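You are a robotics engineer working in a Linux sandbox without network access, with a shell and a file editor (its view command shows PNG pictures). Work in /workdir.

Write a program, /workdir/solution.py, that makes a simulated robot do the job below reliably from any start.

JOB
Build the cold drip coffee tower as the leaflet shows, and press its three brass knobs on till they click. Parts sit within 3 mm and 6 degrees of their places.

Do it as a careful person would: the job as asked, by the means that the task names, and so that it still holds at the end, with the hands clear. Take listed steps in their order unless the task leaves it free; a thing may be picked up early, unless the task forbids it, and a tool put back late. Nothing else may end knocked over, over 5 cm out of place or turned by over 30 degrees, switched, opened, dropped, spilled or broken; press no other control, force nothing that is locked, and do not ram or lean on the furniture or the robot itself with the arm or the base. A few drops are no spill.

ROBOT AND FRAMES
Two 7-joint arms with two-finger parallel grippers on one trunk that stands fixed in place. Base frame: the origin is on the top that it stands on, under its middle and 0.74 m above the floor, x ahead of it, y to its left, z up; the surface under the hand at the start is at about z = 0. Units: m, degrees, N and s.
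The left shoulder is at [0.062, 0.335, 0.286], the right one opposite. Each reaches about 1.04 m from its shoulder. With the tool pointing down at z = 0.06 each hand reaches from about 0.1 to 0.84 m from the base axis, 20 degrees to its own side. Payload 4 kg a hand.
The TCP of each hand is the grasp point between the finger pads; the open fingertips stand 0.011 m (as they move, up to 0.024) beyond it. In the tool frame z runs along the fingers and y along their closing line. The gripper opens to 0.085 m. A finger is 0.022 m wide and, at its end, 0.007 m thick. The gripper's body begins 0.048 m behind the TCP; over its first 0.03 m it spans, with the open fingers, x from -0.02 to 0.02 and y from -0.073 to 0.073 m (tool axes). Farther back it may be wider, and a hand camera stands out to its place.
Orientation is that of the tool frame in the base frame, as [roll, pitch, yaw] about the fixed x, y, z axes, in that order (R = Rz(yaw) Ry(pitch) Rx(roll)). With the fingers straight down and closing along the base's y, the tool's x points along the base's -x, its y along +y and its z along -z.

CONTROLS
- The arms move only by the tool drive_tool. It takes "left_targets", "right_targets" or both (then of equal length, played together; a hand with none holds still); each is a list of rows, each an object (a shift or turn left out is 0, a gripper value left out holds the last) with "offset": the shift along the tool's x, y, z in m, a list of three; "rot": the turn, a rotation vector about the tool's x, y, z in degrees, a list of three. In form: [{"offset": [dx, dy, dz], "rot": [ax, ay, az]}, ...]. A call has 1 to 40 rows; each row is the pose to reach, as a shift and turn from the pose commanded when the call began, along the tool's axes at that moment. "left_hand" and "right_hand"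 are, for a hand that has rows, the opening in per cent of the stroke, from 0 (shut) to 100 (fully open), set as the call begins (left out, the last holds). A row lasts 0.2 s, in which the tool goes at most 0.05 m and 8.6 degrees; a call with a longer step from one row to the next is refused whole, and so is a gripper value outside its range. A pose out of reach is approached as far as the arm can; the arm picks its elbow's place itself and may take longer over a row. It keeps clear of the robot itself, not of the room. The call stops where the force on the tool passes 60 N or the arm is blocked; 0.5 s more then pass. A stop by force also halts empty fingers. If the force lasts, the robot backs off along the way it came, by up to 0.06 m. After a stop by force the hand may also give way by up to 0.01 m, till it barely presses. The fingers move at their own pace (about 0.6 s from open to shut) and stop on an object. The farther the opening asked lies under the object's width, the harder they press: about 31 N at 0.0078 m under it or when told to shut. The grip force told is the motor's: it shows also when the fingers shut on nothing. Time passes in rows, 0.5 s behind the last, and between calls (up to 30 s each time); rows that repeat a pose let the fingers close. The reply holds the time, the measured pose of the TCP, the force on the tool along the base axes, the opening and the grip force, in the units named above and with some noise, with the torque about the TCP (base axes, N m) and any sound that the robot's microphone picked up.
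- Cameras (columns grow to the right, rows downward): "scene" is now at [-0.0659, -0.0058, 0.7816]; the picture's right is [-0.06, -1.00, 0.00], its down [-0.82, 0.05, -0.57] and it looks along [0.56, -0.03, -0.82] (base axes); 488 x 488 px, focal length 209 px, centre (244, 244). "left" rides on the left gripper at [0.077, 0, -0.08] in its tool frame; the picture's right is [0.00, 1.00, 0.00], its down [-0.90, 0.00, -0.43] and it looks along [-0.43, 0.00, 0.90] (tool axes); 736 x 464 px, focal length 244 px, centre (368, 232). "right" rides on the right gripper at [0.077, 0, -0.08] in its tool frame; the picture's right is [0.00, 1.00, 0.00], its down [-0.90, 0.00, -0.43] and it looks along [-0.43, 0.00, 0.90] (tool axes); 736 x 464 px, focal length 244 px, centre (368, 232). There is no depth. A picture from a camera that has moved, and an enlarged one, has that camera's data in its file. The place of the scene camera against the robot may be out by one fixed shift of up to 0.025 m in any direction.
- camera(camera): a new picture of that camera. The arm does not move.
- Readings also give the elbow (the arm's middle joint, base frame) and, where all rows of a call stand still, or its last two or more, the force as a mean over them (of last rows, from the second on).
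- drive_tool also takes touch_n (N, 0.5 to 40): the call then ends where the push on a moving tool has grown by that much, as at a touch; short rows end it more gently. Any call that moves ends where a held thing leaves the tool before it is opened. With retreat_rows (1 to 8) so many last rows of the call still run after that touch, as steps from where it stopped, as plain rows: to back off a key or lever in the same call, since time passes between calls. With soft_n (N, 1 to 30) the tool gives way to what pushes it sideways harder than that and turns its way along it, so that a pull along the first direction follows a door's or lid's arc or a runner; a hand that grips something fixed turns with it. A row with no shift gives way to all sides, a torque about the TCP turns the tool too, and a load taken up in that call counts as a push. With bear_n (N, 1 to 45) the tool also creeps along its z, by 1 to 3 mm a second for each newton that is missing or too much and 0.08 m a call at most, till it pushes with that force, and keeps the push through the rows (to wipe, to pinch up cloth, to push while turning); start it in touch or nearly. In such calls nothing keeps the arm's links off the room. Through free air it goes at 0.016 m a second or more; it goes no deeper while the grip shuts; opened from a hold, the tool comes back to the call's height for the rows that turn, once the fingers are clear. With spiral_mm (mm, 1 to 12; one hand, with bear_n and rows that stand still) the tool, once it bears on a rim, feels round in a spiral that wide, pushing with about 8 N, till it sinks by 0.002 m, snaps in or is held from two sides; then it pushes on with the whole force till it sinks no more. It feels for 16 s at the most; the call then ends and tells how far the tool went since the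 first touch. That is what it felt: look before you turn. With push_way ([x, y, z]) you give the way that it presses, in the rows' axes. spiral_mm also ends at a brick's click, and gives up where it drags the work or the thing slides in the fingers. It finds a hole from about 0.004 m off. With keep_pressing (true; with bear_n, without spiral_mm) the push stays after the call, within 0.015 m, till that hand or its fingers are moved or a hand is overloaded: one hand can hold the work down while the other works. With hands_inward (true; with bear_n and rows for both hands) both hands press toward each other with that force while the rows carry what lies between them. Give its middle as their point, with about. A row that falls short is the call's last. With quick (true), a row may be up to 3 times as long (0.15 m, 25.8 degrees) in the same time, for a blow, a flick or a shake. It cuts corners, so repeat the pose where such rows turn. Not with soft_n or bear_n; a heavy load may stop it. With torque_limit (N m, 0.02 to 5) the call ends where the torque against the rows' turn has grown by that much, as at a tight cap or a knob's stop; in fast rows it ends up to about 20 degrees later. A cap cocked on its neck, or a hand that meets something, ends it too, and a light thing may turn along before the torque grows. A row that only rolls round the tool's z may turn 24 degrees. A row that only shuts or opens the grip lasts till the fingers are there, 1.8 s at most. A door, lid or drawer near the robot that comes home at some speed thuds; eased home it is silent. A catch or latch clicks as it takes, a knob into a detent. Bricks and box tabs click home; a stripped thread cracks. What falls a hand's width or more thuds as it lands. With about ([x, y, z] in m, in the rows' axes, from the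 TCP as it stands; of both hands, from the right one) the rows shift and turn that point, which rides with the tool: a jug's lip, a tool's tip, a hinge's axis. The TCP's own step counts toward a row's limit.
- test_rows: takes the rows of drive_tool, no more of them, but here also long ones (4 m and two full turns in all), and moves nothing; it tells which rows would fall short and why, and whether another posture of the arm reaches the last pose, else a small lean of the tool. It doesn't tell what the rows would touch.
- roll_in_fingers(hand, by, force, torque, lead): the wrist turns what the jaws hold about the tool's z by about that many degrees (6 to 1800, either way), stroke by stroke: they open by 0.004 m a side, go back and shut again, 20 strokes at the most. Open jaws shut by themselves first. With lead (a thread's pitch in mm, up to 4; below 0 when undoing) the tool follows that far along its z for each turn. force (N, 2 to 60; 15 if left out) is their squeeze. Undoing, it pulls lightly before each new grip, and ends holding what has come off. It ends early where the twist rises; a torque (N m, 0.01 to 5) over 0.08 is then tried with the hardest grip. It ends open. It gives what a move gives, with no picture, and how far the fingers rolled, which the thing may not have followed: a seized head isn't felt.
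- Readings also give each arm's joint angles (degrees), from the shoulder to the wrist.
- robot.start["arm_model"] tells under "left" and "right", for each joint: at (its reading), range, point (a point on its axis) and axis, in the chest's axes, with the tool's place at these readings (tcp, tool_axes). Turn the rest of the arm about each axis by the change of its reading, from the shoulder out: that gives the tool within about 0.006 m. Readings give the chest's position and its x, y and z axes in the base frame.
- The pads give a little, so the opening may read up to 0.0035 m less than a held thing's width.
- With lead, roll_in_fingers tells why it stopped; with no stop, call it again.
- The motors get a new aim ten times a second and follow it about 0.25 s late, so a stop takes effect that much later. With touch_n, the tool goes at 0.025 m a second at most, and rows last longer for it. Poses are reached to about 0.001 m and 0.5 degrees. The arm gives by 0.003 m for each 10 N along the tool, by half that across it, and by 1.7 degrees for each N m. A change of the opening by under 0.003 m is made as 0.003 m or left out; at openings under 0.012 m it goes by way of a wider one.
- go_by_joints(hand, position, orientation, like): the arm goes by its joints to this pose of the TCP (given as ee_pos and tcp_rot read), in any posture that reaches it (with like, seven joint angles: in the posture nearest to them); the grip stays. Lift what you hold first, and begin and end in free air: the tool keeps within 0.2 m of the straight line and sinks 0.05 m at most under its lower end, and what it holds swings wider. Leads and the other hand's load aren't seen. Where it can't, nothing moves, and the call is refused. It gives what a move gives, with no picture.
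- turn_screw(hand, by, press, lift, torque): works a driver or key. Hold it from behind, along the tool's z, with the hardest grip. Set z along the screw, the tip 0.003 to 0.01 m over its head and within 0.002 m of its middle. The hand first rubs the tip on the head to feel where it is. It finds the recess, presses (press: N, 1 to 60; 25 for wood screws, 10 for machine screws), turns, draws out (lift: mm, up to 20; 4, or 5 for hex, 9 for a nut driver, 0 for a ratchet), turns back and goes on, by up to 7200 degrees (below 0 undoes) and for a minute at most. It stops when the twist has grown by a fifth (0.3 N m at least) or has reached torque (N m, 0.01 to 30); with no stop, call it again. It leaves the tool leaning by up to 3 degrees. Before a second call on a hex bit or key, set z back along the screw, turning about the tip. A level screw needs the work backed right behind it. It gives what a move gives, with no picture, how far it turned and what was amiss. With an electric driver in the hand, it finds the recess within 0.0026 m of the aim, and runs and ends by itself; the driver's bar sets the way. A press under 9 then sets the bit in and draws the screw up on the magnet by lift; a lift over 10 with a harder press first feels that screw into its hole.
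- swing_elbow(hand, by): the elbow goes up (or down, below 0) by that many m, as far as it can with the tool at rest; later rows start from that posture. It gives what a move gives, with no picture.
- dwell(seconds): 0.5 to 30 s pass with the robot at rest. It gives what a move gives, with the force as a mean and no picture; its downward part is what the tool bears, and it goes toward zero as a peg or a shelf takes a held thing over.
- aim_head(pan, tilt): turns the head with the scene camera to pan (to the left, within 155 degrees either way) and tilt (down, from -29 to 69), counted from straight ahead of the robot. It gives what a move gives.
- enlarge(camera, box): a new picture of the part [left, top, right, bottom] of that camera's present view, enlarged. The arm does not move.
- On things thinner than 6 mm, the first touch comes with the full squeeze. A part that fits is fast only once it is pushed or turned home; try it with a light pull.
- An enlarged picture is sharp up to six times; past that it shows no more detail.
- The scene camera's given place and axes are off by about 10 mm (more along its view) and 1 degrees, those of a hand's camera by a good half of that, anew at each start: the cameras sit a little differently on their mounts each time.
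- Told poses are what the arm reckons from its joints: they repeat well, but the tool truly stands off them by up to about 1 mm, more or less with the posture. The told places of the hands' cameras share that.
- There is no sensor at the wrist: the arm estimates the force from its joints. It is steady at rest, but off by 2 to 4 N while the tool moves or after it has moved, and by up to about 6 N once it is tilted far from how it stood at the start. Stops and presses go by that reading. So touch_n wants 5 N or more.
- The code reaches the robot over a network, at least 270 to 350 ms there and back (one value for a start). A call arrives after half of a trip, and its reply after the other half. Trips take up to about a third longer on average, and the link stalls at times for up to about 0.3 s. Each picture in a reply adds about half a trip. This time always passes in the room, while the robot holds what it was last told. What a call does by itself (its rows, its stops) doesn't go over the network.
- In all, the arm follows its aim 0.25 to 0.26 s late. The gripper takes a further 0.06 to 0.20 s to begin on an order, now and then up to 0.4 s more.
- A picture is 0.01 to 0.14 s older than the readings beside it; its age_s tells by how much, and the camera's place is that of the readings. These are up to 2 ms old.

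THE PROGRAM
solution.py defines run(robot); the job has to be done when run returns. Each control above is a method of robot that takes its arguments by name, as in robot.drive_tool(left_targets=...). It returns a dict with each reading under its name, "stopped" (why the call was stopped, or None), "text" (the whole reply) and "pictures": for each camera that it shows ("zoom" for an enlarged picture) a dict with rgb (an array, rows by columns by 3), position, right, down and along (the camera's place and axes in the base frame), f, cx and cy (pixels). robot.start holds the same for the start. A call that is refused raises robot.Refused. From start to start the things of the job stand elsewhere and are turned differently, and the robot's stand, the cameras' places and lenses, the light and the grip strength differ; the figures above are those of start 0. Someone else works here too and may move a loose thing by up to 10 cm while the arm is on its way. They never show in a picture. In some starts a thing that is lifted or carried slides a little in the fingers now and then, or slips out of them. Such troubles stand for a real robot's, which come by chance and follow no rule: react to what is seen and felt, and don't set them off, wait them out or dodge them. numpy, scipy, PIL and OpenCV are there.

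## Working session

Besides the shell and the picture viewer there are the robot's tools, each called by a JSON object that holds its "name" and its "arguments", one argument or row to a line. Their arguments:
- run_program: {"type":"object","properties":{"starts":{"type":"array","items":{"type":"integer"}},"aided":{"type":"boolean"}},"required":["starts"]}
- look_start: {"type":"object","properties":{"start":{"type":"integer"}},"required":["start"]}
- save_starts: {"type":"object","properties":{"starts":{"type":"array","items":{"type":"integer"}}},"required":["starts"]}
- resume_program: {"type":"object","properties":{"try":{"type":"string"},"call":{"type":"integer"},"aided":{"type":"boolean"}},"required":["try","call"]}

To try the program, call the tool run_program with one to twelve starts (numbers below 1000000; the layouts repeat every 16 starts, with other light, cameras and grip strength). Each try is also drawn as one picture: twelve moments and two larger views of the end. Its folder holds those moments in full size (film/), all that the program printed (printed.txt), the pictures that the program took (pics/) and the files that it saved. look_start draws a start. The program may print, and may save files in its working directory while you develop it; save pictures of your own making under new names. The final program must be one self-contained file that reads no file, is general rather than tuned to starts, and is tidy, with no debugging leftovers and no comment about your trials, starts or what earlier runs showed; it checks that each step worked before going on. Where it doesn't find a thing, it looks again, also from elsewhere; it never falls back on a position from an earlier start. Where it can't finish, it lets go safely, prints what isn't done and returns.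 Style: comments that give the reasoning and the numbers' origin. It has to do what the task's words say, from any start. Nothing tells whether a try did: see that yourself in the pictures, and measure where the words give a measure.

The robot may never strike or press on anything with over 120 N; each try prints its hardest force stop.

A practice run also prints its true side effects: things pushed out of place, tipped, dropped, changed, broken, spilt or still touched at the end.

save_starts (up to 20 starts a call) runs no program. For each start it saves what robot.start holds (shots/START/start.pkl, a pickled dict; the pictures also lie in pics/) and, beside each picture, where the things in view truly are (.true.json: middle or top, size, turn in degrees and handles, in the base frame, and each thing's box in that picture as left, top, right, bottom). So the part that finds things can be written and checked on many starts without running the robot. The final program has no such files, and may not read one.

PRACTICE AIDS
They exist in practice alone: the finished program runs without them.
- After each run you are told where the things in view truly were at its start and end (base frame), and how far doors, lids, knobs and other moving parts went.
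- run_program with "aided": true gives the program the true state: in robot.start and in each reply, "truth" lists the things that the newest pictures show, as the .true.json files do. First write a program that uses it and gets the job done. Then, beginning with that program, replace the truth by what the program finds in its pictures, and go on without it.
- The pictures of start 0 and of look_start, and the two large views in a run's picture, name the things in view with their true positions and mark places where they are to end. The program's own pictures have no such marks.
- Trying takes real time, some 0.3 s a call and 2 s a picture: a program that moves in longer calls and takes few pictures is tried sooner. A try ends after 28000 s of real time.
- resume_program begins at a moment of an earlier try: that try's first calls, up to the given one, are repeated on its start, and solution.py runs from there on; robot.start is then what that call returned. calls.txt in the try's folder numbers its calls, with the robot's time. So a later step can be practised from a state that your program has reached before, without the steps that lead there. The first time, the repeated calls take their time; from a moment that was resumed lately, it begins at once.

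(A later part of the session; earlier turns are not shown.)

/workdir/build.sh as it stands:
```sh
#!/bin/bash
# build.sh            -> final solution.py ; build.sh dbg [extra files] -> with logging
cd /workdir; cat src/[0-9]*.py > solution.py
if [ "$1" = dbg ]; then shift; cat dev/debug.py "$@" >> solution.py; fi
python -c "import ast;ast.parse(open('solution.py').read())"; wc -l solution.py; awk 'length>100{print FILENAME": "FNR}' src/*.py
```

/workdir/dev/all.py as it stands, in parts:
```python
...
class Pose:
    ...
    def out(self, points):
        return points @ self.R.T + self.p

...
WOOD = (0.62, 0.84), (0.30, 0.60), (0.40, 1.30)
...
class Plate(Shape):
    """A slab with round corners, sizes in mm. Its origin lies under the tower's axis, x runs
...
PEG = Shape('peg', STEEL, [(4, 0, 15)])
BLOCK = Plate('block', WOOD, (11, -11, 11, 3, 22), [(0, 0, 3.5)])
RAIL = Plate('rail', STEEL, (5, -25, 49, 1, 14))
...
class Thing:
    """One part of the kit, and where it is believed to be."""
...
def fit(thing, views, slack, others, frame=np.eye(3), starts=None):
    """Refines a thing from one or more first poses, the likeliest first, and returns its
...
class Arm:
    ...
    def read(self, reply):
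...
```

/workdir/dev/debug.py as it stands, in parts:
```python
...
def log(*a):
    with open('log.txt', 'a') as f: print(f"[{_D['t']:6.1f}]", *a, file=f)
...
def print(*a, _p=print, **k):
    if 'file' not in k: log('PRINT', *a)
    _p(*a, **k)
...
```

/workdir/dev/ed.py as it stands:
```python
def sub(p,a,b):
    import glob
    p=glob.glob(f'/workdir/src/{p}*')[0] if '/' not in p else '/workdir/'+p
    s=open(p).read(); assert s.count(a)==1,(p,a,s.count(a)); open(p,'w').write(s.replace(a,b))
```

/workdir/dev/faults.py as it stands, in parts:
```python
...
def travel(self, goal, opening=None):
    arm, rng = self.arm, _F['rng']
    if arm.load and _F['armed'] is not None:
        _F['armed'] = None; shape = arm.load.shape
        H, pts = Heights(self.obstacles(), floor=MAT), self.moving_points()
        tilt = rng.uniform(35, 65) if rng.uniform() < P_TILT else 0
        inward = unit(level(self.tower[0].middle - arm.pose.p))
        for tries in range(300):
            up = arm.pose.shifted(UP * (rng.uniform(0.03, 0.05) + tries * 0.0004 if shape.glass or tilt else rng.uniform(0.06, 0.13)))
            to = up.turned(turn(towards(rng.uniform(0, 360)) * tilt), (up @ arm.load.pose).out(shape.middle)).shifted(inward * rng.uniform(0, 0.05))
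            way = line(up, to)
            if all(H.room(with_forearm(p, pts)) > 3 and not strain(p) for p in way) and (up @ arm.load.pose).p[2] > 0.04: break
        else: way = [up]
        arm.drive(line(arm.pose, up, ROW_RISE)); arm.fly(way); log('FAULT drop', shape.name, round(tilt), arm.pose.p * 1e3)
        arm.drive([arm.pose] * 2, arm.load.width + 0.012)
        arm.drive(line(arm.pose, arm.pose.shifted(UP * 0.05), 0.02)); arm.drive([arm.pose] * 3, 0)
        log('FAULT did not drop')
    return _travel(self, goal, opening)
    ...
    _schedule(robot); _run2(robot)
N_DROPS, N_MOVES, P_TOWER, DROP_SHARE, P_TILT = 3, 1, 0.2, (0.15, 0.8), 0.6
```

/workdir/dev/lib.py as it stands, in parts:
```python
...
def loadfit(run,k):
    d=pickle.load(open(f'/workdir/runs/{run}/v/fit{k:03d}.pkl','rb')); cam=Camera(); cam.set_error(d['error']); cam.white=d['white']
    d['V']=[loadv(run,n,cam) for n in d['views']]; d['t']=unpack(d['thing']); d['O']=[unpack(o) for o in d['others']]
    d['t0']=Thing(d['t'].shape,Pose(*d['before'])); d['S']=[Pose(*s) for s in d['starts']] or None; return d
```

View /workdir/pics/sf.png

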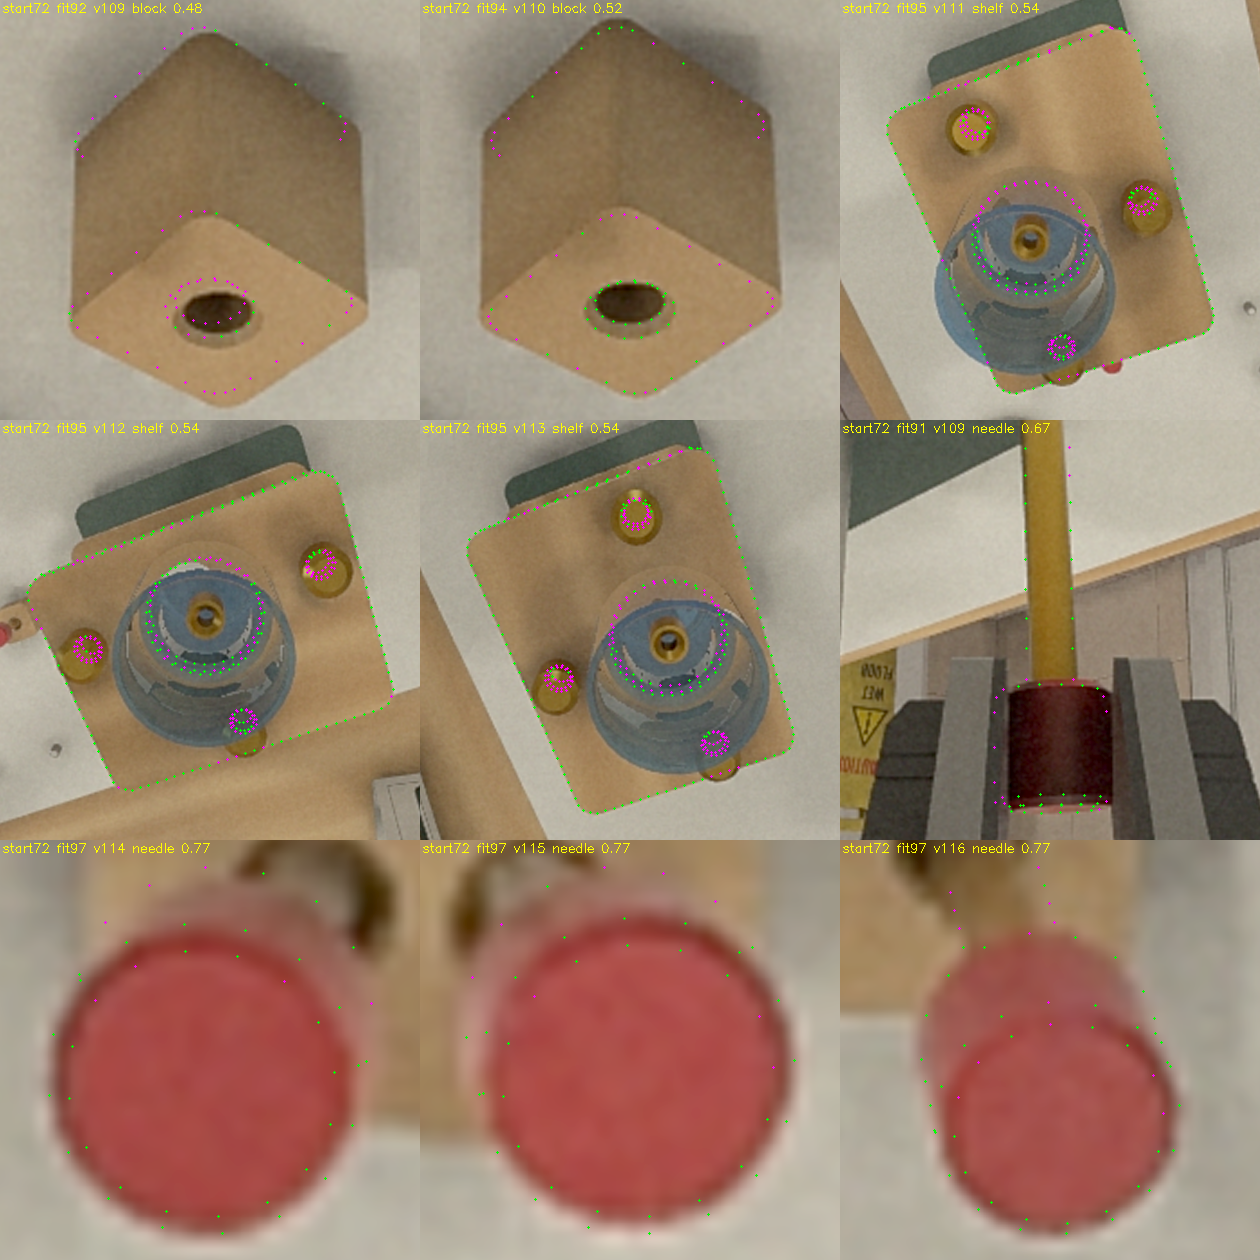

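```bash
cd /workdir/dev && grep -h "FIT.* block" ../runs/01[57]*/log.txt -H | tr -s ' ' | cut -c1-120; cat > t32.py <<'EOF'
from lib import *
import re
D=[]
for f in glob.glob('/workdir/runs/01[57]*/log.txt'):
    for k in re.findall(r'FIT(\d+) .*\] block',open(f).read()): D.append(loadfit(f.split('/')[-2],int(k)))
for h,c,z,r in product((11.5,12,12.5),(2,3),(22,),(3.5,)):
    S=Plate('block',WOOD,(h,-h,h,c,z),[(0,0,r)]); out=[]
    for d in D:
        t=Thing(S,d['t0'].pose); out.append(fit(t,d['V'],d['slack'],d['O']))
    print(h,c,z,r,np.round(out,2))
EOF
python t32.py
```

```text
../runs/017_start69/log.txt:[ 938.5] FIT97 [103] 0.67 moved [ 0.3 -1.8 0.6] block [406.2 -4. 19.6] tilt 0.0 
../runs/017_start72/log.txt:[1134.5] FIT92 [109] 0.48 moved [0. 0. 0.] block [372. -39.8 19. ] tilt 0.1 
../runs/017_start72/log.txt:[1136.4] FIT94 [110] 0.52 moved [1.4 0.3 0.2] block [373.3 -39.5 19.2] tilt 0.1 
11.5 2 22 3.5 [0.78 0.9  0.89]
11.5 3 22 3.5 [0.79 0.89 0.9 ]
12 2 22 3.5 [0.72 0.74 0.7 ]
12 3 22 3.5 [0.76 0.89 0.9 ]
12.5 2 22 3.5 [0.57 0.49 0.49]
12.5 3 22 3.5 [0.6  0.48 0.52]
```

```bash
cd /workdir/dev && python - <<'EOF'
from ed import sub
sub('20',"BLOCK = Plate('block', WOOD, (11, -11, 11, 3, 22), [(0, 0, 3.5)])","BLOCK = Plate('block', WOOD, (11.7, -11.7, 11.7, 3, 22), [(0, 0, 3.5)])")
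sub('dev/faults.py',"3, 1, 0.2, (0.15, 0.8), 0.6","4, 0, 0.0, (0.15, 0.8), 0.75")
sub('dev/faults.py',"rng.uniform(35, 65)","rng.uniform(45, 75)")
EOF
export OMP_NUM_THREADS=1; timeout 500 python mock.py 1,11,90,0 2>&1 | tail; cd ..; ./build.sh dbg dev/faults.py; rm -rf src_v018; cp -r src src_v018
```

```text
1,11,90,0 13 205 {'stretch': (0.36, 0.64), 'twist': (0.0, 46.44), 'bend': (31.77, 98.03), 'roll': (-141.09, 54.57)}
1915 solution.py
```

{"name": "run_program", "arguments": {
  "starts": [65,68,74,75,76,77,78,79,80,81],
  "aided": true
}}

```text
start 65: the program ran to its end; ended at 1266 s after 419 calls; force stops 0; side effects: none; picture: runs/018_start65/film.png
truly, at the start (base frame, m): long post middle [0.555, -0.293, 0.071], turned 135.0 degrees; short post middle [0.251, 0.011, 0.061], turned 135.0 degrees; long post middle [0.516, -0.254, 0.071], turned 135.0 degrees; short post middle [0.212, 0.05, 0.061], turned 135.0 degrees; long post middle [0.477, -0.216, 0.071], turned 135.0 degrees; short post middle [0.173, 0.088, 0.061], turned 135.0 degrees; tower shelf middle [0.685, -0.263, 0.027], turned 135.0 degrees; tower shelf middle [0.2, 0.221, 0.027], turned 135.0 degrees; coffee beaker middle [0.578, -0.002, 0.05], turned 14.0 degrees; amber grounds cup middle [0.552, -0.157, 0.039], turned 132.0 degrees; spreader sieve middle [0.686, -0.041, 0.037], turned 60.0 degrees; blue water bowl middle [0.41, 0.134, 0.046], turned 135.0 degrees; valve needle middle [0.336, 0.067, 0.045], turned 135.0 degrees; bowl lid middle [0.523, 0.091, 0.022], turned 161.0 degrees; brass knob middle [0.296, 0.116, 0.018], turned 30.0 degrees; brass knob middle [0.323, 0.022, 0.018], turned -179.0 degrees
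truly, at the end (base frame, m): long post middle [0.404, -0.063, 0.091], turned -179.0 degrees; short post middle [0.474, -0.062, 0.191], turned -169.0 degrees; long post middle [0.405, 0.006, 0.091], turned -109.0 degrees; short post middle [0.405, 0.006, 0.191], turned 111.0 degrees; long post middle [0.474, -0.062, 0.091], turned 12.0 degrees; short post middle [0.404, -0.063, 0.191], turned 81.0 degrees; tower shelf middle [0.428, -0.039, 0.133], turned 135.0 degrees; tower shelf middle [0.428, -0.039, 0.227], turned 135.0 degrees; coffee beaker middle [0.437, -0.03, 0.065], turned 20.0 degrees; amber grounds cup middle [0.437, -0.031, 0.153], turned 140.0 degrees; spreader sieve middle [0.436, -0.031, 0.17], turned 65.0 degrees; blue water bowl middle [0.436, -0.03, 0.254], turned 121.0 degrees; valve needle middle [0.436, -0.031, 0.255], turned 113.0 degrees; bowl lid middle [0.437, -0.03, 0.299], turned 157.0 degrees; brass knob middle [0.404, -0.063, 0.242], turned 37.0 degrees; brass knob middle [0.474, -0.062, 0.242], turned -133.0 degrees
long post: it slipped out of the fingers
cup: it slipped out of the fingers
short post: it slipped out of the fingers
shelf: it slipped out of the fingers
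The tower is built.

start 68: the program ran to its end; ended at 1195 s after 446 calls; force stops 0; side effects: none; picture: runs/018_start68/film.png
truly, at the start (base frame, m): long post middle [0.626, -0.364, 0.071], turned 135.0 degrees; short post middle [0.322, -0.06, 0.061], turned 135.0 degrees; long post middle [0.587, -0.325, 0.071], turned 135.0 degrees; short post middle [0.283, -0.021, 0.061], turned 135.0 degrees; long post middle [0.548, -0.286, 0.071], turned 135.0 degrees; short post middle [0.244, 0.018, 0.061], turned 135.0 degrees; tower shelf middle [0.755, -0.334, 0.027], turned 135.0 degrees; tower shelf middle [0.271, 0.151, 0.027], turned 135.0 degrees; coffee beaker middle [0.752, -0.194, 0.05], turned 138.0 degrees; amber grounds cup middle [0.651, -0.027, 0.039], turned -111.0 degrees; spreader sieve middle [0.615, -0.262, 0.037], turned -74.0 degrees; blue water bowl middle [0.427, 0.085, 0.046], turned -35.0 degrees; valve needle middle [0.407, -0.003, 0.045], turned 135.0 degrees; bowl lid middle [0.449, 0.19, 0.022], turned -20.0 degrees; brass knob middle [0.293, 0.049, 0.018], turned 31.0 degrees; brass knob middle [0.378, -0.114, 0.018], turned -9.0 degrees
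truly, at the end (base frame, m): long post middle [0.478, -0.062, 0.091], turned 90.0 degrees; short post middle [0.477, -0.131, 0.191], turned 70.0 degrees; long post middle [0.546, -0.13, 0.091], turned 90.0 degrees; short post middle [0.478, -0.062, 0.191], turned 80.0 degrees; long post middle [0.477, -0.131, 0.091], turned -180.0 degrees; short post middle [0.546, -0.13, 0.191], turned 99.0 degrees; tower shelf middle [0.5, -0.107, 0.133], turned 135.0 degrees; tower shelf middle [0.501, -0.107, 0.227], turned 135.0 degrees; coffee beaker middle [0.509, -0.099, 0.065], turned 102.0 degrees; amber grounds cup middle [0.509, -0.098, 0.153], turned -116.0 degrees; spreader sieve middle [0.509, -0.097, 0.17], turned -59.0 degrees; blue water bowl middle [0.51, -0.098, 0.254], turned -61.0 degrees; valve needle middle [0.509, -0.098, 0.255], turned -55.0 degrees; bowl lid middle [0.51, -0.098, 0.299], turned -41.0 degrees; brass knob middle [0.477, -0.131, 0.242], turned -15.0 degrees; brass knob middle [0.478, -0.062, 0.242], turned -75.0 degrees
shelf: it slipped out of the fingers
knob: it slipped out of the fingers
knob: it is no longer where it was
knob: the hand met something on its way
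knob: the fingers did not get hold of it
knob: none is to be seen where the hand can take it
knob: it is not seen in its place
needle: it slipped out of the fingers
lid: it slipped out of the fingers
The tower is built.

start 74: the program ran to its end; ended at 1348 s after 429 calls; force stops 0; side effects: none; picture: runs/018_start74/film.png
truly, at the start (base frame, m): long post middle [0.555, -0.364, 0.071], turned 135.0 degrees; short post middle [0.251, -0.06, 0.061], turned 135.0 degrees; long post middle [0.516, -0.325, 0.071], turned 135.0 degrees; short post middle [0.212, -0.021, 0.061], turned 135.0 degrees; long post middle [0.477, -0.286, 0.071], turned 135.0 degrees; short post middle [0.173, 0.018, 0.061], turned 135.0 degrees; tower shelf middle [0.684, -0.334, 0.027], turned 135.0 degrees; tower shelf middle [0.2, 0.151, 0.027], turned 135.0 degrees; coffee beaker middle [0.621, -0.093, 0.05], turned -54.0 degrees; amber grounds cup middle [0.74, -0.18, 0.039], turned -84.0 degrees; spreader sieve middle [0.495, -0.391, 0.034], turned -5.0 degrees; blue water bowl middle [0.41, 0.064, 0.046], turned 135.0 degrees; valve needle middle [0.336, -0.004, 0.045], turned 135.0 degrees; bowl lid middle [0.353, -0.194, 0.022], turned 166.0 degrees; brass knob middle [0.275, -0.028, 0.018], turned -49.0 degrees; brass knob middle [0.269, 0.083, 0.018], turned 173.0 degrees
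truly, at the end (base frame, m): long post middle [0.406, -0.131, 0.091], turned -179.0 degrees; short post middle [0.406, -0.131, 0.191], turned 88.0 degrees; long post middle [0.475, -0.13, 0.091], turned 99.0 degrees; short post middle [0.407, -0.062, 0.191], turned 81.0 degrees; long post middle [0.407, -0.062, 0.091], turned 91.0 degrees; short post middle [0.476, -0.131, 0.191], turned -124.0 degrees; tower shelf middle [0.43, -0.108, 0.133], turned 135.0 degrees; tower shelf middle [0.43, -0.107, 0.227], turned 135.0 degrees; coffee beaker middle [0.439, -0.098, 0.065], turned -39.0 degrees; amber grounds cup middle [0.438, -0.098, 0.153], turned -59.0 degrees; spreader sieve middle [0.439, -0.098, 0.17], turned 30.0 degrees; blue water bowl middle [0.41, 0.064, 0.046], turned 135.0 degrees; valve needle middle [0.336, -0.004, 0.045], turned 135.0 degrees; bowl lid middle [0.353, -0.194, 0.022], turned 165.0 degrees; brass knob middle [0.406, -0.131, 0.242], turned -67.0 degrees; brass knob middle [0.407, -0.062, 0.242], turned 171.0 degrees
short post: it slipped out of the fingers
shelf: it slipped out of the fingers
knob: it slipped out of the fingers
knob: it is no longer where it was
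knob: none is to be seen where the hand can take it
knob: none is to be seen where the hand can take it
knob: none is to be seen where the hand can take it
knob: none is to be seen where the hand can take it
knob: none is to be seen where the hand can take it
knob: none is to be seen where the hand can take it
knob: none is to be seen where the hand can take it
knob: none is to be seen where the hand can take it
Stopped: the knob could not be fitted. Not fitted: knob, bowl, needle, lid

start 75: the program ran to its end; ended at 2869 s after 605 calls; force stops 0; side effects: none; picture: runs/018_start75/film.png
truly, at the start (base frame, m): long post middle [0.626, -0.364, 0.071], turned 135.0 degrees; short post middle [0.322, -0.06, 0.061], turned 135.0 degrees; long post middle [0.587, -0.325, 0.071], turned 135.0 degrees; short post middle [0.283, -0.021, 0.061], turned 135.0 degrees; long post middle [0.548, -0.286, 0.071], turned 135.0 degrees; short post middle [0.244, 0.018, 0.061], turned 135.0 degrees; tower shelf middle [0.755, -0.334, 0.027], turned 135.0 degrees; tower shelf middle [0.271, 0.151, 0.027], turned 135.0 degrees; coffee beaker middle [0.663, -0.08, 0.05], turned 111.0 degrees; amber grounds cup middle [0.814, -0.189, 0.039], turned -170.0 degrees; spreader sieve middle [0.447, -0.229, 0.037], turned -58.0 degrees; blue water bowl middle [0.443, 0.057, 0.046], turned -154.0 degrees; valve needle middle [0.407, -0.003, 0.045], turned 135.0 degrees; bowl lid middle [0.383, 0.232, 0.022], turned 27.0 degrees; brass knob middle [0.509, 0.011, 0.018], turned -39.0 degrees; brass knob middle [0.319, -0.011, 0.018], turned 172.0 degrees
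truly, at the end (base frame, m): long post middle [0.559, -0.145, 0.061], turned -6.0 degrees; short post middle [0.322, -0.06, 0.061], turned 135.0 degrees; long post middle [0.478, -0.062, 0.091], turned 90.0 degrees; short post middle [0.283, -0.021, 0.061], turned 135.0 degrees; long post middle [0.476, -0.131, 0.091], turned 180.0 degrees; short post middle [0.244, 0.018, 0.061], turned 135.0 degrees; tower shelf middle [0.755, -0.334, 0.027], turned 135.0 degrees; tower shelf middle [0.271, 0.151, 0.027], turned 135.0 degrees; coffee beaker middle [0.509, -0.098, 0.065], turned 116.0 degrees; amber grounds cup middle [0.814, -0.189, 0.039], turned -170.0 degrees; spreader sieve middle [0.447, -0.229, 0.037], turned -58.0 degrees; blue water bowl middle [0.443, 0.057, 0.046], turned -154.0 degrees; valve needle middle [0.407, -0.003, 0.045], turned 135.0 degrees; bowl lid middle [0.383, 0.232, 0.022], turned 27.0 degrees; brass knob middle [0.509, 0.011, 0.018], turned -39.0 degrees; brass knob middle [0.319, -0.011, 0.018], turned 172.0 degrees
long post: it slipped out of the fingers
long post: it is not seen in its place
long post: it is no longer where it was
long post: none is to be seen where the hand can take it
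long post: it is no longer where it was
long post: the fingers did not get hold of it
long post: none is to be seen where the hand can take it
long post: none is to be seen where the hand can take it
Stopped: the long post could not be fitted. Not fitted: long post, shelf, cup, sieve, short post, short post, short post, shelf, knob, knob, knob, bowl, needle, lid

start 76: the program ran to its end; ended at 1055 s after 390 calls; force stops 0; side effects: none; picture: runs/018_start76/film.png
truly, at the start (base frame, m): long post middle [0.626, -0.364, 0.071], turned 135.0 degrees; short post middle [0.322, -0.06, 0.061], turned 135.0 degrees; long post middle [0.587, -0.325, 0.071], turned 135.0 degrees; short post middle [0.283, -0.021, 0.061], turned 135.0 degrees; long post middle [0.548, -0.286, 0.071], turned 135.0 degrees; short post middle [0.244, 0.018, 0.061], turned 135.0 degrees; tower shelf middle [0.755, -0.334, 0.027], turned 135.0 degrees; tower shelf middle [0.271, 0.151, 0.027], turned 135.0 degrees; coffee beaker middle [0.648, -0.041, 0.05], turned -14.0 degrees; amber grounds cup middle [0.796, -0.147, 0.039], turned 98.0 degrees; spreader sieve middle [0.705, -0.211, 0.037], turned 3.0 degrees; blue water bowl middle [0.481, 0.064, 0.046], turned 135.0 degrees; valve needle middle [0.407, -0.003, 0.045], turned 135.0 degrees; bowl lid middle [0.424, 0.127, 0.022], turned 135.0 degrees; brass knob middle [0.351, -0.009, 0.018], turned -104.0 degrees; brass knob middle [0.383, -0.042, 0.018], turned 98.0 degrees
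truly, at the end (base frame, m): long post middle [0.546, -0.13, 0.091], turned 90.0 degrees; short post middle [0.477, -0.131, 0.191], turned 70.0 degrees; long post middle [0.478, -0.062, 0.091], turned 91.0 degrees; short post middle [0.546, -0.13, 0.191], turned 106.0 degrees; long post middle [0.477, -0.131, 0.091], turned 180.0 degrees; short post middle [0.478, -0.062, 0.191], turned 81.0 degrees; tower shelf middle [0.5, -0.107, 0.133], turned 135.0 degrees; tower shelf middle [0.501, -0.107, 0.227], turned 135.0 degrees; coffee beaker middle [0.51, -0.098, 0.065], turned -19.0 degrees; amber grounds cup middle [0.509, -0.098, 0.153], turned 92.0 degrees; blue water bowl middle [0.511, -0.099, 0.254], turned 114.0 degrees; valve needle middle [0.512, -0.1, 0.255], turned 128.0 degrees; bowl lid middle [0.511, -0.098, 0.299], turned 100.0 degrees; brass knob middle [0.477, -0.131, 0.242], turned -79.0 degrees; brass knob middle [0.478, -0.062, 0.242], turned -3.0 degrees; brass knob middle [0.546, -0.13, 0.242], turned -43.0 degrees
knob: it slipped out of the fingers
knob: it is no longer where it was
knob: it slipped out of the fingers
bowl: it slipped out of the fingers
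lid: it slipped out of the fingers
The tower is built.

start 77: the program ran to its end; ended at 1117 s after 394 calls; force stops 0; side effects: none; picture: runs/018_start77/film.png
truly, at the start (base frame, m): long post middle [0.555, -0.364, 0.071], turned 135.0 degrees; short post middle [0.251, -0.06, 0.061], turned 135.0 degrees; long post middle [0.516, -0.325, 0.071], turned 135.0 degrees; short post middle [0.212, -0.021, 0.061], turned 135.0 degrees; long post middle [0.477, -0.286, 0.071], turned 135.0 degrees; short post middle [0.173, 0.018, 0.061], turned 135.0 degrees; tower shelf middle [0.685, -0.334, 0.027], turned 135.0 degrees; tower shelf middle [0.2, 0.151, 0.027], turned 135.0 degrees; coffee beaker middle [0.622, -0.069, 0.05], turned 138.0 degrees; amber grounds cup middle [0.755, -0.177, 0.039], turned 113.0 degrees; spreader sieve middle [0.648, -0.177, 0.037], turned 146.0 degrees; blue water bowl middle [0.41, 0.064, 0.046], turned 135.0 degrees; valve needle middle [0.336, -0.003, 0.045], turned 135.0 degrees; bowl lid middle [0.354, 0.127, 0.022], turned 135.0 degrees; brass knob middle [0.321, 0.045, 0.018], turned -50.0 degrees; brass knob middle [0.386, 0.007, 0.018], turned -82.0 degrees
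truly, at the end (base frame, m): long post middle [0.475, -0.13, 0.091], turned 90.0 degrees; short post middle [0.476, -0.13, 0.191], turned 99.0 degrees; long post middle [0.407, -0.062, 0.091], turned 89.0 degrees; short post middle [0.408, -0.062, 0.191], turned 80.0 degrees; long post middle [0.406, -0.131, 0.091], turned 179.0 degrees; short post middle [0.406, -0.131, 0.191], turned 88.0 degrees; tower shelf middle [0.43, -0.107, 0.133], turned 135.0 degrees; tower shelf middle [0.431, -0.107, 0.227], turned 135.0 degrees; coffee beaker middle [0.439, -0.099, 0.065], turned 142.0 degrees; amber grounds cup middle [0.438, -0.098, 0.153], turned 139.0 degrees; spreader sieve middle [0.439, -0.098, 0.17], turned 164.0 degrees; blue water bowl middle [0.44, -0.099, 0.254], turned 122.0 degrees; valve needle middle [0.44, -0.1, 0.255], turned 120.0 degrees; bowl lid middle [0.44, -0.099, 0.299], turned 110.0 degrees; brass knob middle [0.406, -0.131, 0.242], turned -74.0 degrees; brass knob middle [0.408, -0.062, 0.242], turned -90.0 degrees
cup: it slipped out of the fingers
sieve: it slipped out of the fingers
sieve: it slipped out of the fingers
knob: it slipped out of the fingers
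knob: it is no longer where it was
knob: it is not seen in its place
bowl: it slipped out of the fingers
The tower is built.

start 78: the program ran to its end; ended at 1139 s after 413 calls; force stops 0; side effects: none; picture: runs/018_start78/film.png
truly, at the start (base frame, m): long post middle [0.591, -0.399, 0.071], turned 135.0 degrees; short post middle [0.286, -0.095, 0.061], turned 135.0 degrees; long post middle [0.552, -0.361, 0.071], turned 135.0 degrees; short post middle [0.247, -0.057, 0.061], turned 135.0 degrees; long post middle [0.513, -0.322, 0.071], turned 135.0 degrees; short post middle [0.209, -0.018, 0.061], turned 135.0 degrees; tower shelf middle [0.72, -0.369, 0.027], turned 135.0 degrees; tower shelf middle [0.235, 0.115, 0.027], turned 135.0 degrees; coffee beaker middle [0.653, -0.112, 0.05], turned 9.0 degrees; amber grounds cup middle [0.645, -0.219, 0.039], turned 39.0 degrees; spreader sieve middle [0.545, -0.442, 0.033], turned 57.0 degrees; blue water bowl middle [0.434, 0.013, 0.046], turned 144.0 degrees; valve needle middle [0.371, -0.039, 0.045], turned 135.0 degrees; bowl lid middle [0.385, 0.153, 0.022], turned -65.0 degrees; brass knob middle [0.266, -0.023, 0.018], turned -8.0 degrees; brass knob middle [0.29, 0.031, 0.018], turned -91.0 degrees
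truly, at the end (base frame, m): long post middle [0.511, -0.166, 0.091], turned 110.0 degrees; short post middle [0.443, -0.097, 0.191], turned 160.0 degrees; long post middle [0.443, -0.097, 0.091], turned 80.0 degrees; short post middle [0.511, -0.166, 0.191], turned 99.0 degrees; long post middle [0.441, -0.167, 0.091], turned -180.0 degrees; short post middle [0.442, -0.167, 0.191], turned 69.0 degrees; tower shelf middle [0.466, -0.143, 0.133], turned 135.0 degrees; tower shelf middle [0.466, -0.143, 0.227], turned 135.0 degrees; coffee beaker middle [0.475, -0.133, 0.065], turned 13.0 degrees; amber grounds cup middle [0.475, -0.135, 0.153], turned 53.0 degrees; spreader sieve middle [0.475, -0.135, 0.17], turned 121.0 degrees; blue water bowl middle [0.475, -0.135, 0.254], turned 129.0 degrees; valve needle middle [0.475, -0.135, 0.255], turned 32.0 degrees; bowl lid middle [0.475, -0.136, 0.299], turned -92.0 degrees; brass knob middle [0.443, -0.097, 0.242], turned -33.0 degrees; brass knob middle [0.442, -0.167, 0.242], turned 173.0 degrees
short post: it slipped out of the fingers
shelf: it slipped out of the fingers
needle: it slipped out of the fingers
needle: the fingers did not get hold of it
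needle: none is to be seen where the hand can take it
lid: it slipped out of the fingers
The tower is built.

start 79: the program ran to its end; ended at 1526 s after 477 calls; force stops 0; side effects: none; picture: runs/018_start79/film.png
truly, at the start (base frame, m): long post middle [0.626, -0.364, 0.071], turned 135.0 degrees; short post middle [0.322, -0.06, 0.061], turned 135.0 degrees; long post middle [0.587, -0.325, 0.071], turned 135.0 degrees; short post middle [0.283, -0.021, 0.061], turned 135.0 degrees; long post middle [0.548, -0.286, 0.071], turned 135.0 degrees; short post middle [0.244, 0.018, 0.061], turned 135.0 degrees; tower shelf middle [0.755, -0.334, 0.027], turned 135.0 degrees; tower shelf middle [0.271, 0.151, 0.027], turned 135.0 degrees; coffee beaker middle [0.704, -0.056, 0.05], turned -2.0 degrees; amber grounds cup middle [0.459, -0.245, 0.039], turned -168.0 degrees; spreader sieve middle [0.815, -0.165, 0.037], turned 77.0 degrees; blue water bowl middle [0.481, 0.064, 0.046], turned 135.0 degrees; valve needle middle [0.407, -0.003, 0.045], turned 135.0 degrees; bowl lid middle [0.604, 0.017, 0.022], turned -151.0 degrees; brass knob middle [0.395, 0.04, 0.018], turned -159.0 degrees; brass knob middle [0.445, -0.008, 0.018], turned 61.0 degrees
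truly, at the end (base frame, m): long post middle [0.477, -0.131, 0.091], turned 180.0 degrees; short post middle [0.477, -0.131, 0.191], turned 70.0 degrees; long post middle [0.478, -0.062, 0.091], turned 90.0 degrees; short post middle [0.546, -0.13, 0.191], turned 109.0 degrees; long post middle [0.546, -0.13, 0.091], turned -142.0 degrees; short post middle [0.478, -0.062, 0.191], turned 80.0 degrees; tower shelf middle [0.501, -0.107, 0.133], turned 135.0 degrees; tower shelf middle [0.501, -0.107, 0.227], turned 135.0 degrees; coffee beaker middle [0.51, -0.099, 0.065], turned 7.0 degrees; amber grounds cup middle [0.509, -0.099, 0.153], turned -107.0 degrees; spreader sieve middle [0.508, -0.099, 0.17], turned 82.0 degrees; blue water bowl middle [0.51, -0.099, 0.254], turned 120.0 degrees; valve needle middle [0.511, -0.098, 0.255], turned 125.0 degrees; bowl lid middle [0.511, -0.099, 0.299], turned -171.0 degrees; brass knob middle [0.478, -0.062, 0.242], turned 103.0 degrees; brass knob middle [0.546, -0.13, 0.242], turned -35.0 degrees
beaker: it slipped out of the fingers
long post: it slipped out of the fingers
long post: it slipped out of the fingers
cup: it is no longer where it was
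knob: it is no longer where it was
lid: it slipped out of the fingers
lid: the fingers did not get hold of it
The tower is built.

start 80: the program ran to its end; ended at 963 s after 362 calls; force stops 0; side effects: none; picture: runs/018_start80/film.png
truly, at the start (base frame, m): long post middle [0.626, -0.364, 0.071], turned 135.0 degrees; short post middle [0.322, -0.06, 0.061], turned 135.0 degrees; long post middle [0.587, -0.325, 0.071], turned 135.0 degrees; short post middle [0.283, -0.021, 0.061], turned 135.0 degrees; long post middle [0.548, -0.286, 0.071], turned 135.0 degrees; short post middle [0.244, 0.018, 0.061], turned 135.0 degrees; tower shelf middle [0.755, -0.334, 0.027], turned 135.0 degrees; tower shelf middle [0.271, 0.151, 0.027], turned 135.0 degrees; coffee beaker middle [0.454, -0.278, 0.047], turned -99.0 degrees; amber grounds cup middle [0.59, -0.242, 0.039], turned 109.0 degrees; spreader sieve middle [0.656, -0.028, 0.037], turned 55.0 degrees; blue water bowl middle [0.481, 0.064, 0.046], turned 135.0 degrees; valve needle middle [0.407, -0.003, 0.045], turned 135.0 degrees; bowl lid middle [0.463, 0.163, 0.022], turned 111.0 degrees; brass knob middle [0.404, 0.044, 0.018], turned -45.0 degrees; brass knob middle [0.342, -0.098, 0.018], turned 107.0 degrees
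truly, at the end (base frame, m): long post middle [0.546, -0.13, 0.091], turned 100.0 degrees; short post middle [0.478, -0.062, 0.191], turned 80.0 degrees; long post middle [0.478, -0.062, 0.091], turned 90.0 degrees; short post middle [0.546, -0.13, 0.191], turned 110.0 degrees; long post middle [0.476, -0.131, 0.091], turned -180.0 degrees; short post middle [0.477, -0.131, 0.191], turned 70.0 degrees; tower shelf middle [0.5, -0.107, 0.133], turned 135.0 degrees; tower shelf middle [0.501, -0.107, 0.227], turned 135.0 degrees; coffee beaker middle [0.509, -0.099, 0.065], turned -110.0 degrees; amber grounds cup middle [0.509, -0.098, 0.153], turned 125.0 degrees; spreader sieve middle [0.51, -0.098, 0.17], turned 53.0 degrees; blue water bowl middle [0.509, -0.098, 0.254], turned 121.0 degrees; valve needle middle [0.511, -0.098, 0.255], turned 109.0 degrees; bowl lid middle [0.51, -0.098, 0.299], turned 86.0 degrees; brass knob middle [0.477, -0.131, 0.242], turned -59.0 degrees; brass knob middle [0.478, -0.062, 0.242], turned 71.0 degrees
beaker: it slipped out of the fingers
shelf: it slipped out of the fingers
shelf: it slipped out of the fingers
knob: it slipped out of the fingers
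knob: it slipped out of the fingers
The tower is built.

start 81: the program ran to its end; ended at 1644 s after 597 calls; force stops 0; side effects: tower needle is still touched; picture: runs/018_start81/film.png
truly, at the start (base frame, m): long post middle [0.555, -0.293, 0.071], turned 135.0 degrees; short post middle [0.251, 0.011, 0.061], turned 135.0 degrees; long post middle [0.516, -0.254, 0.071], turned 135.0 degrees; short post middle [0.212, 0.05, 0.061], turned 135.0 degrees; long post middle [0.477, -0.216, 0.071], turned 135.0 degrees; short post middle [0.173, 0.088, 0.061], turned 135.0 degrees; tower shelf middle [0.685, -0.263, 0.027], turned 135.0 degrees; tower shelf middle [0.2, 0.221, 0.027], turned 135.0 degrees; coffee beaker middle [0.578, -0.002, 0.05], turned 14.0 degrees; amber grounds cup middle [0.552, -0.157, 0.039], turned 132.0 degrees; spreader sieve middle [0.686, -0.041, 0.037], turned 60.0 degrees; blue water bowl middle [0.41, 0.134, 0.046], turned 135.0 degrees; valve needle middle [0.336, 0.067, 0.045], turned 135.0 degrees; bowl lid middle [0.523, 0.091, 0.022], turned 161.0 degrees; brass knob middle [0.296, 0.116, 0.018], turned 30.0 degrees; brass knob middle [0.323, 0.022, 0.018], turned -179.0 degrees
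truly, at the end (base frame, m): long post middle [0.408, 0.009, 0.091], turned -91.0 degrees; short post middle [0.408, 0.009, 0.191], turned 121.0 degrees; long post middle [0.406, -0.06, 0.091], turned -180.0 degrees; short post middle [0.475, -0.06, 0.191], turned -61.0 degrees; long post middle [0.475, -0.06, 0.091], turned 80.0 degrees; short post middle [0.406, -0.06, 0.191], turned 80.0 degrees; tower shelf middle [0.43, -0.036, 0.133], turned 135.0 degrees; tower shelf middle [0.43, -0.036, 0.227], turned 135.0 degrees; coffee beaker middle [0.439, -0.027, 0.065], turned 20.0 degrees; amber grounds cup middle [0.439, -0.027, 0.153], turned 147.0 degrees; spreader sieve middle [0.439, -0.026, 0.17], turned 65.0 degrees; blue water bowl middle [0.44, -0.028, 0.254], turned 120.0 degrees; valve needle middle [0.387, 0.147, 0.153], turned -14.0 degrees; bowl lid middle [0.523, 0.091, 0.022], turned 161.0 degrees; brass knob middle [0.406, -0.06, 0.242], turned 5.0 degrees; brass knob middle [0.408, 0.009, 0.242], turned 147.0 degrees
shelf: it slipped out of the fingers
short post: it slipped out of the fingers
knob: it slipped out of the fingers
knob: it slipped out of the fingers
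knob: none is to be seen where the hand can take it
knob: it is no longer where it was
knob: none is to be seen where the hand can take it
knob: it is not seen in its place
needle: it slipped out of the fingers
needle: it slipped out of the fingers
needle: the arm did not get where it should
needle: the arm did not get where it should
needle: the arm did not get where it should
needle: the arm did not get where it should
needle: the arm did not get where it should
needle: the arm did not get where it should
Stopped: the needle could not be fitted. Not fitted: needle, lid
```

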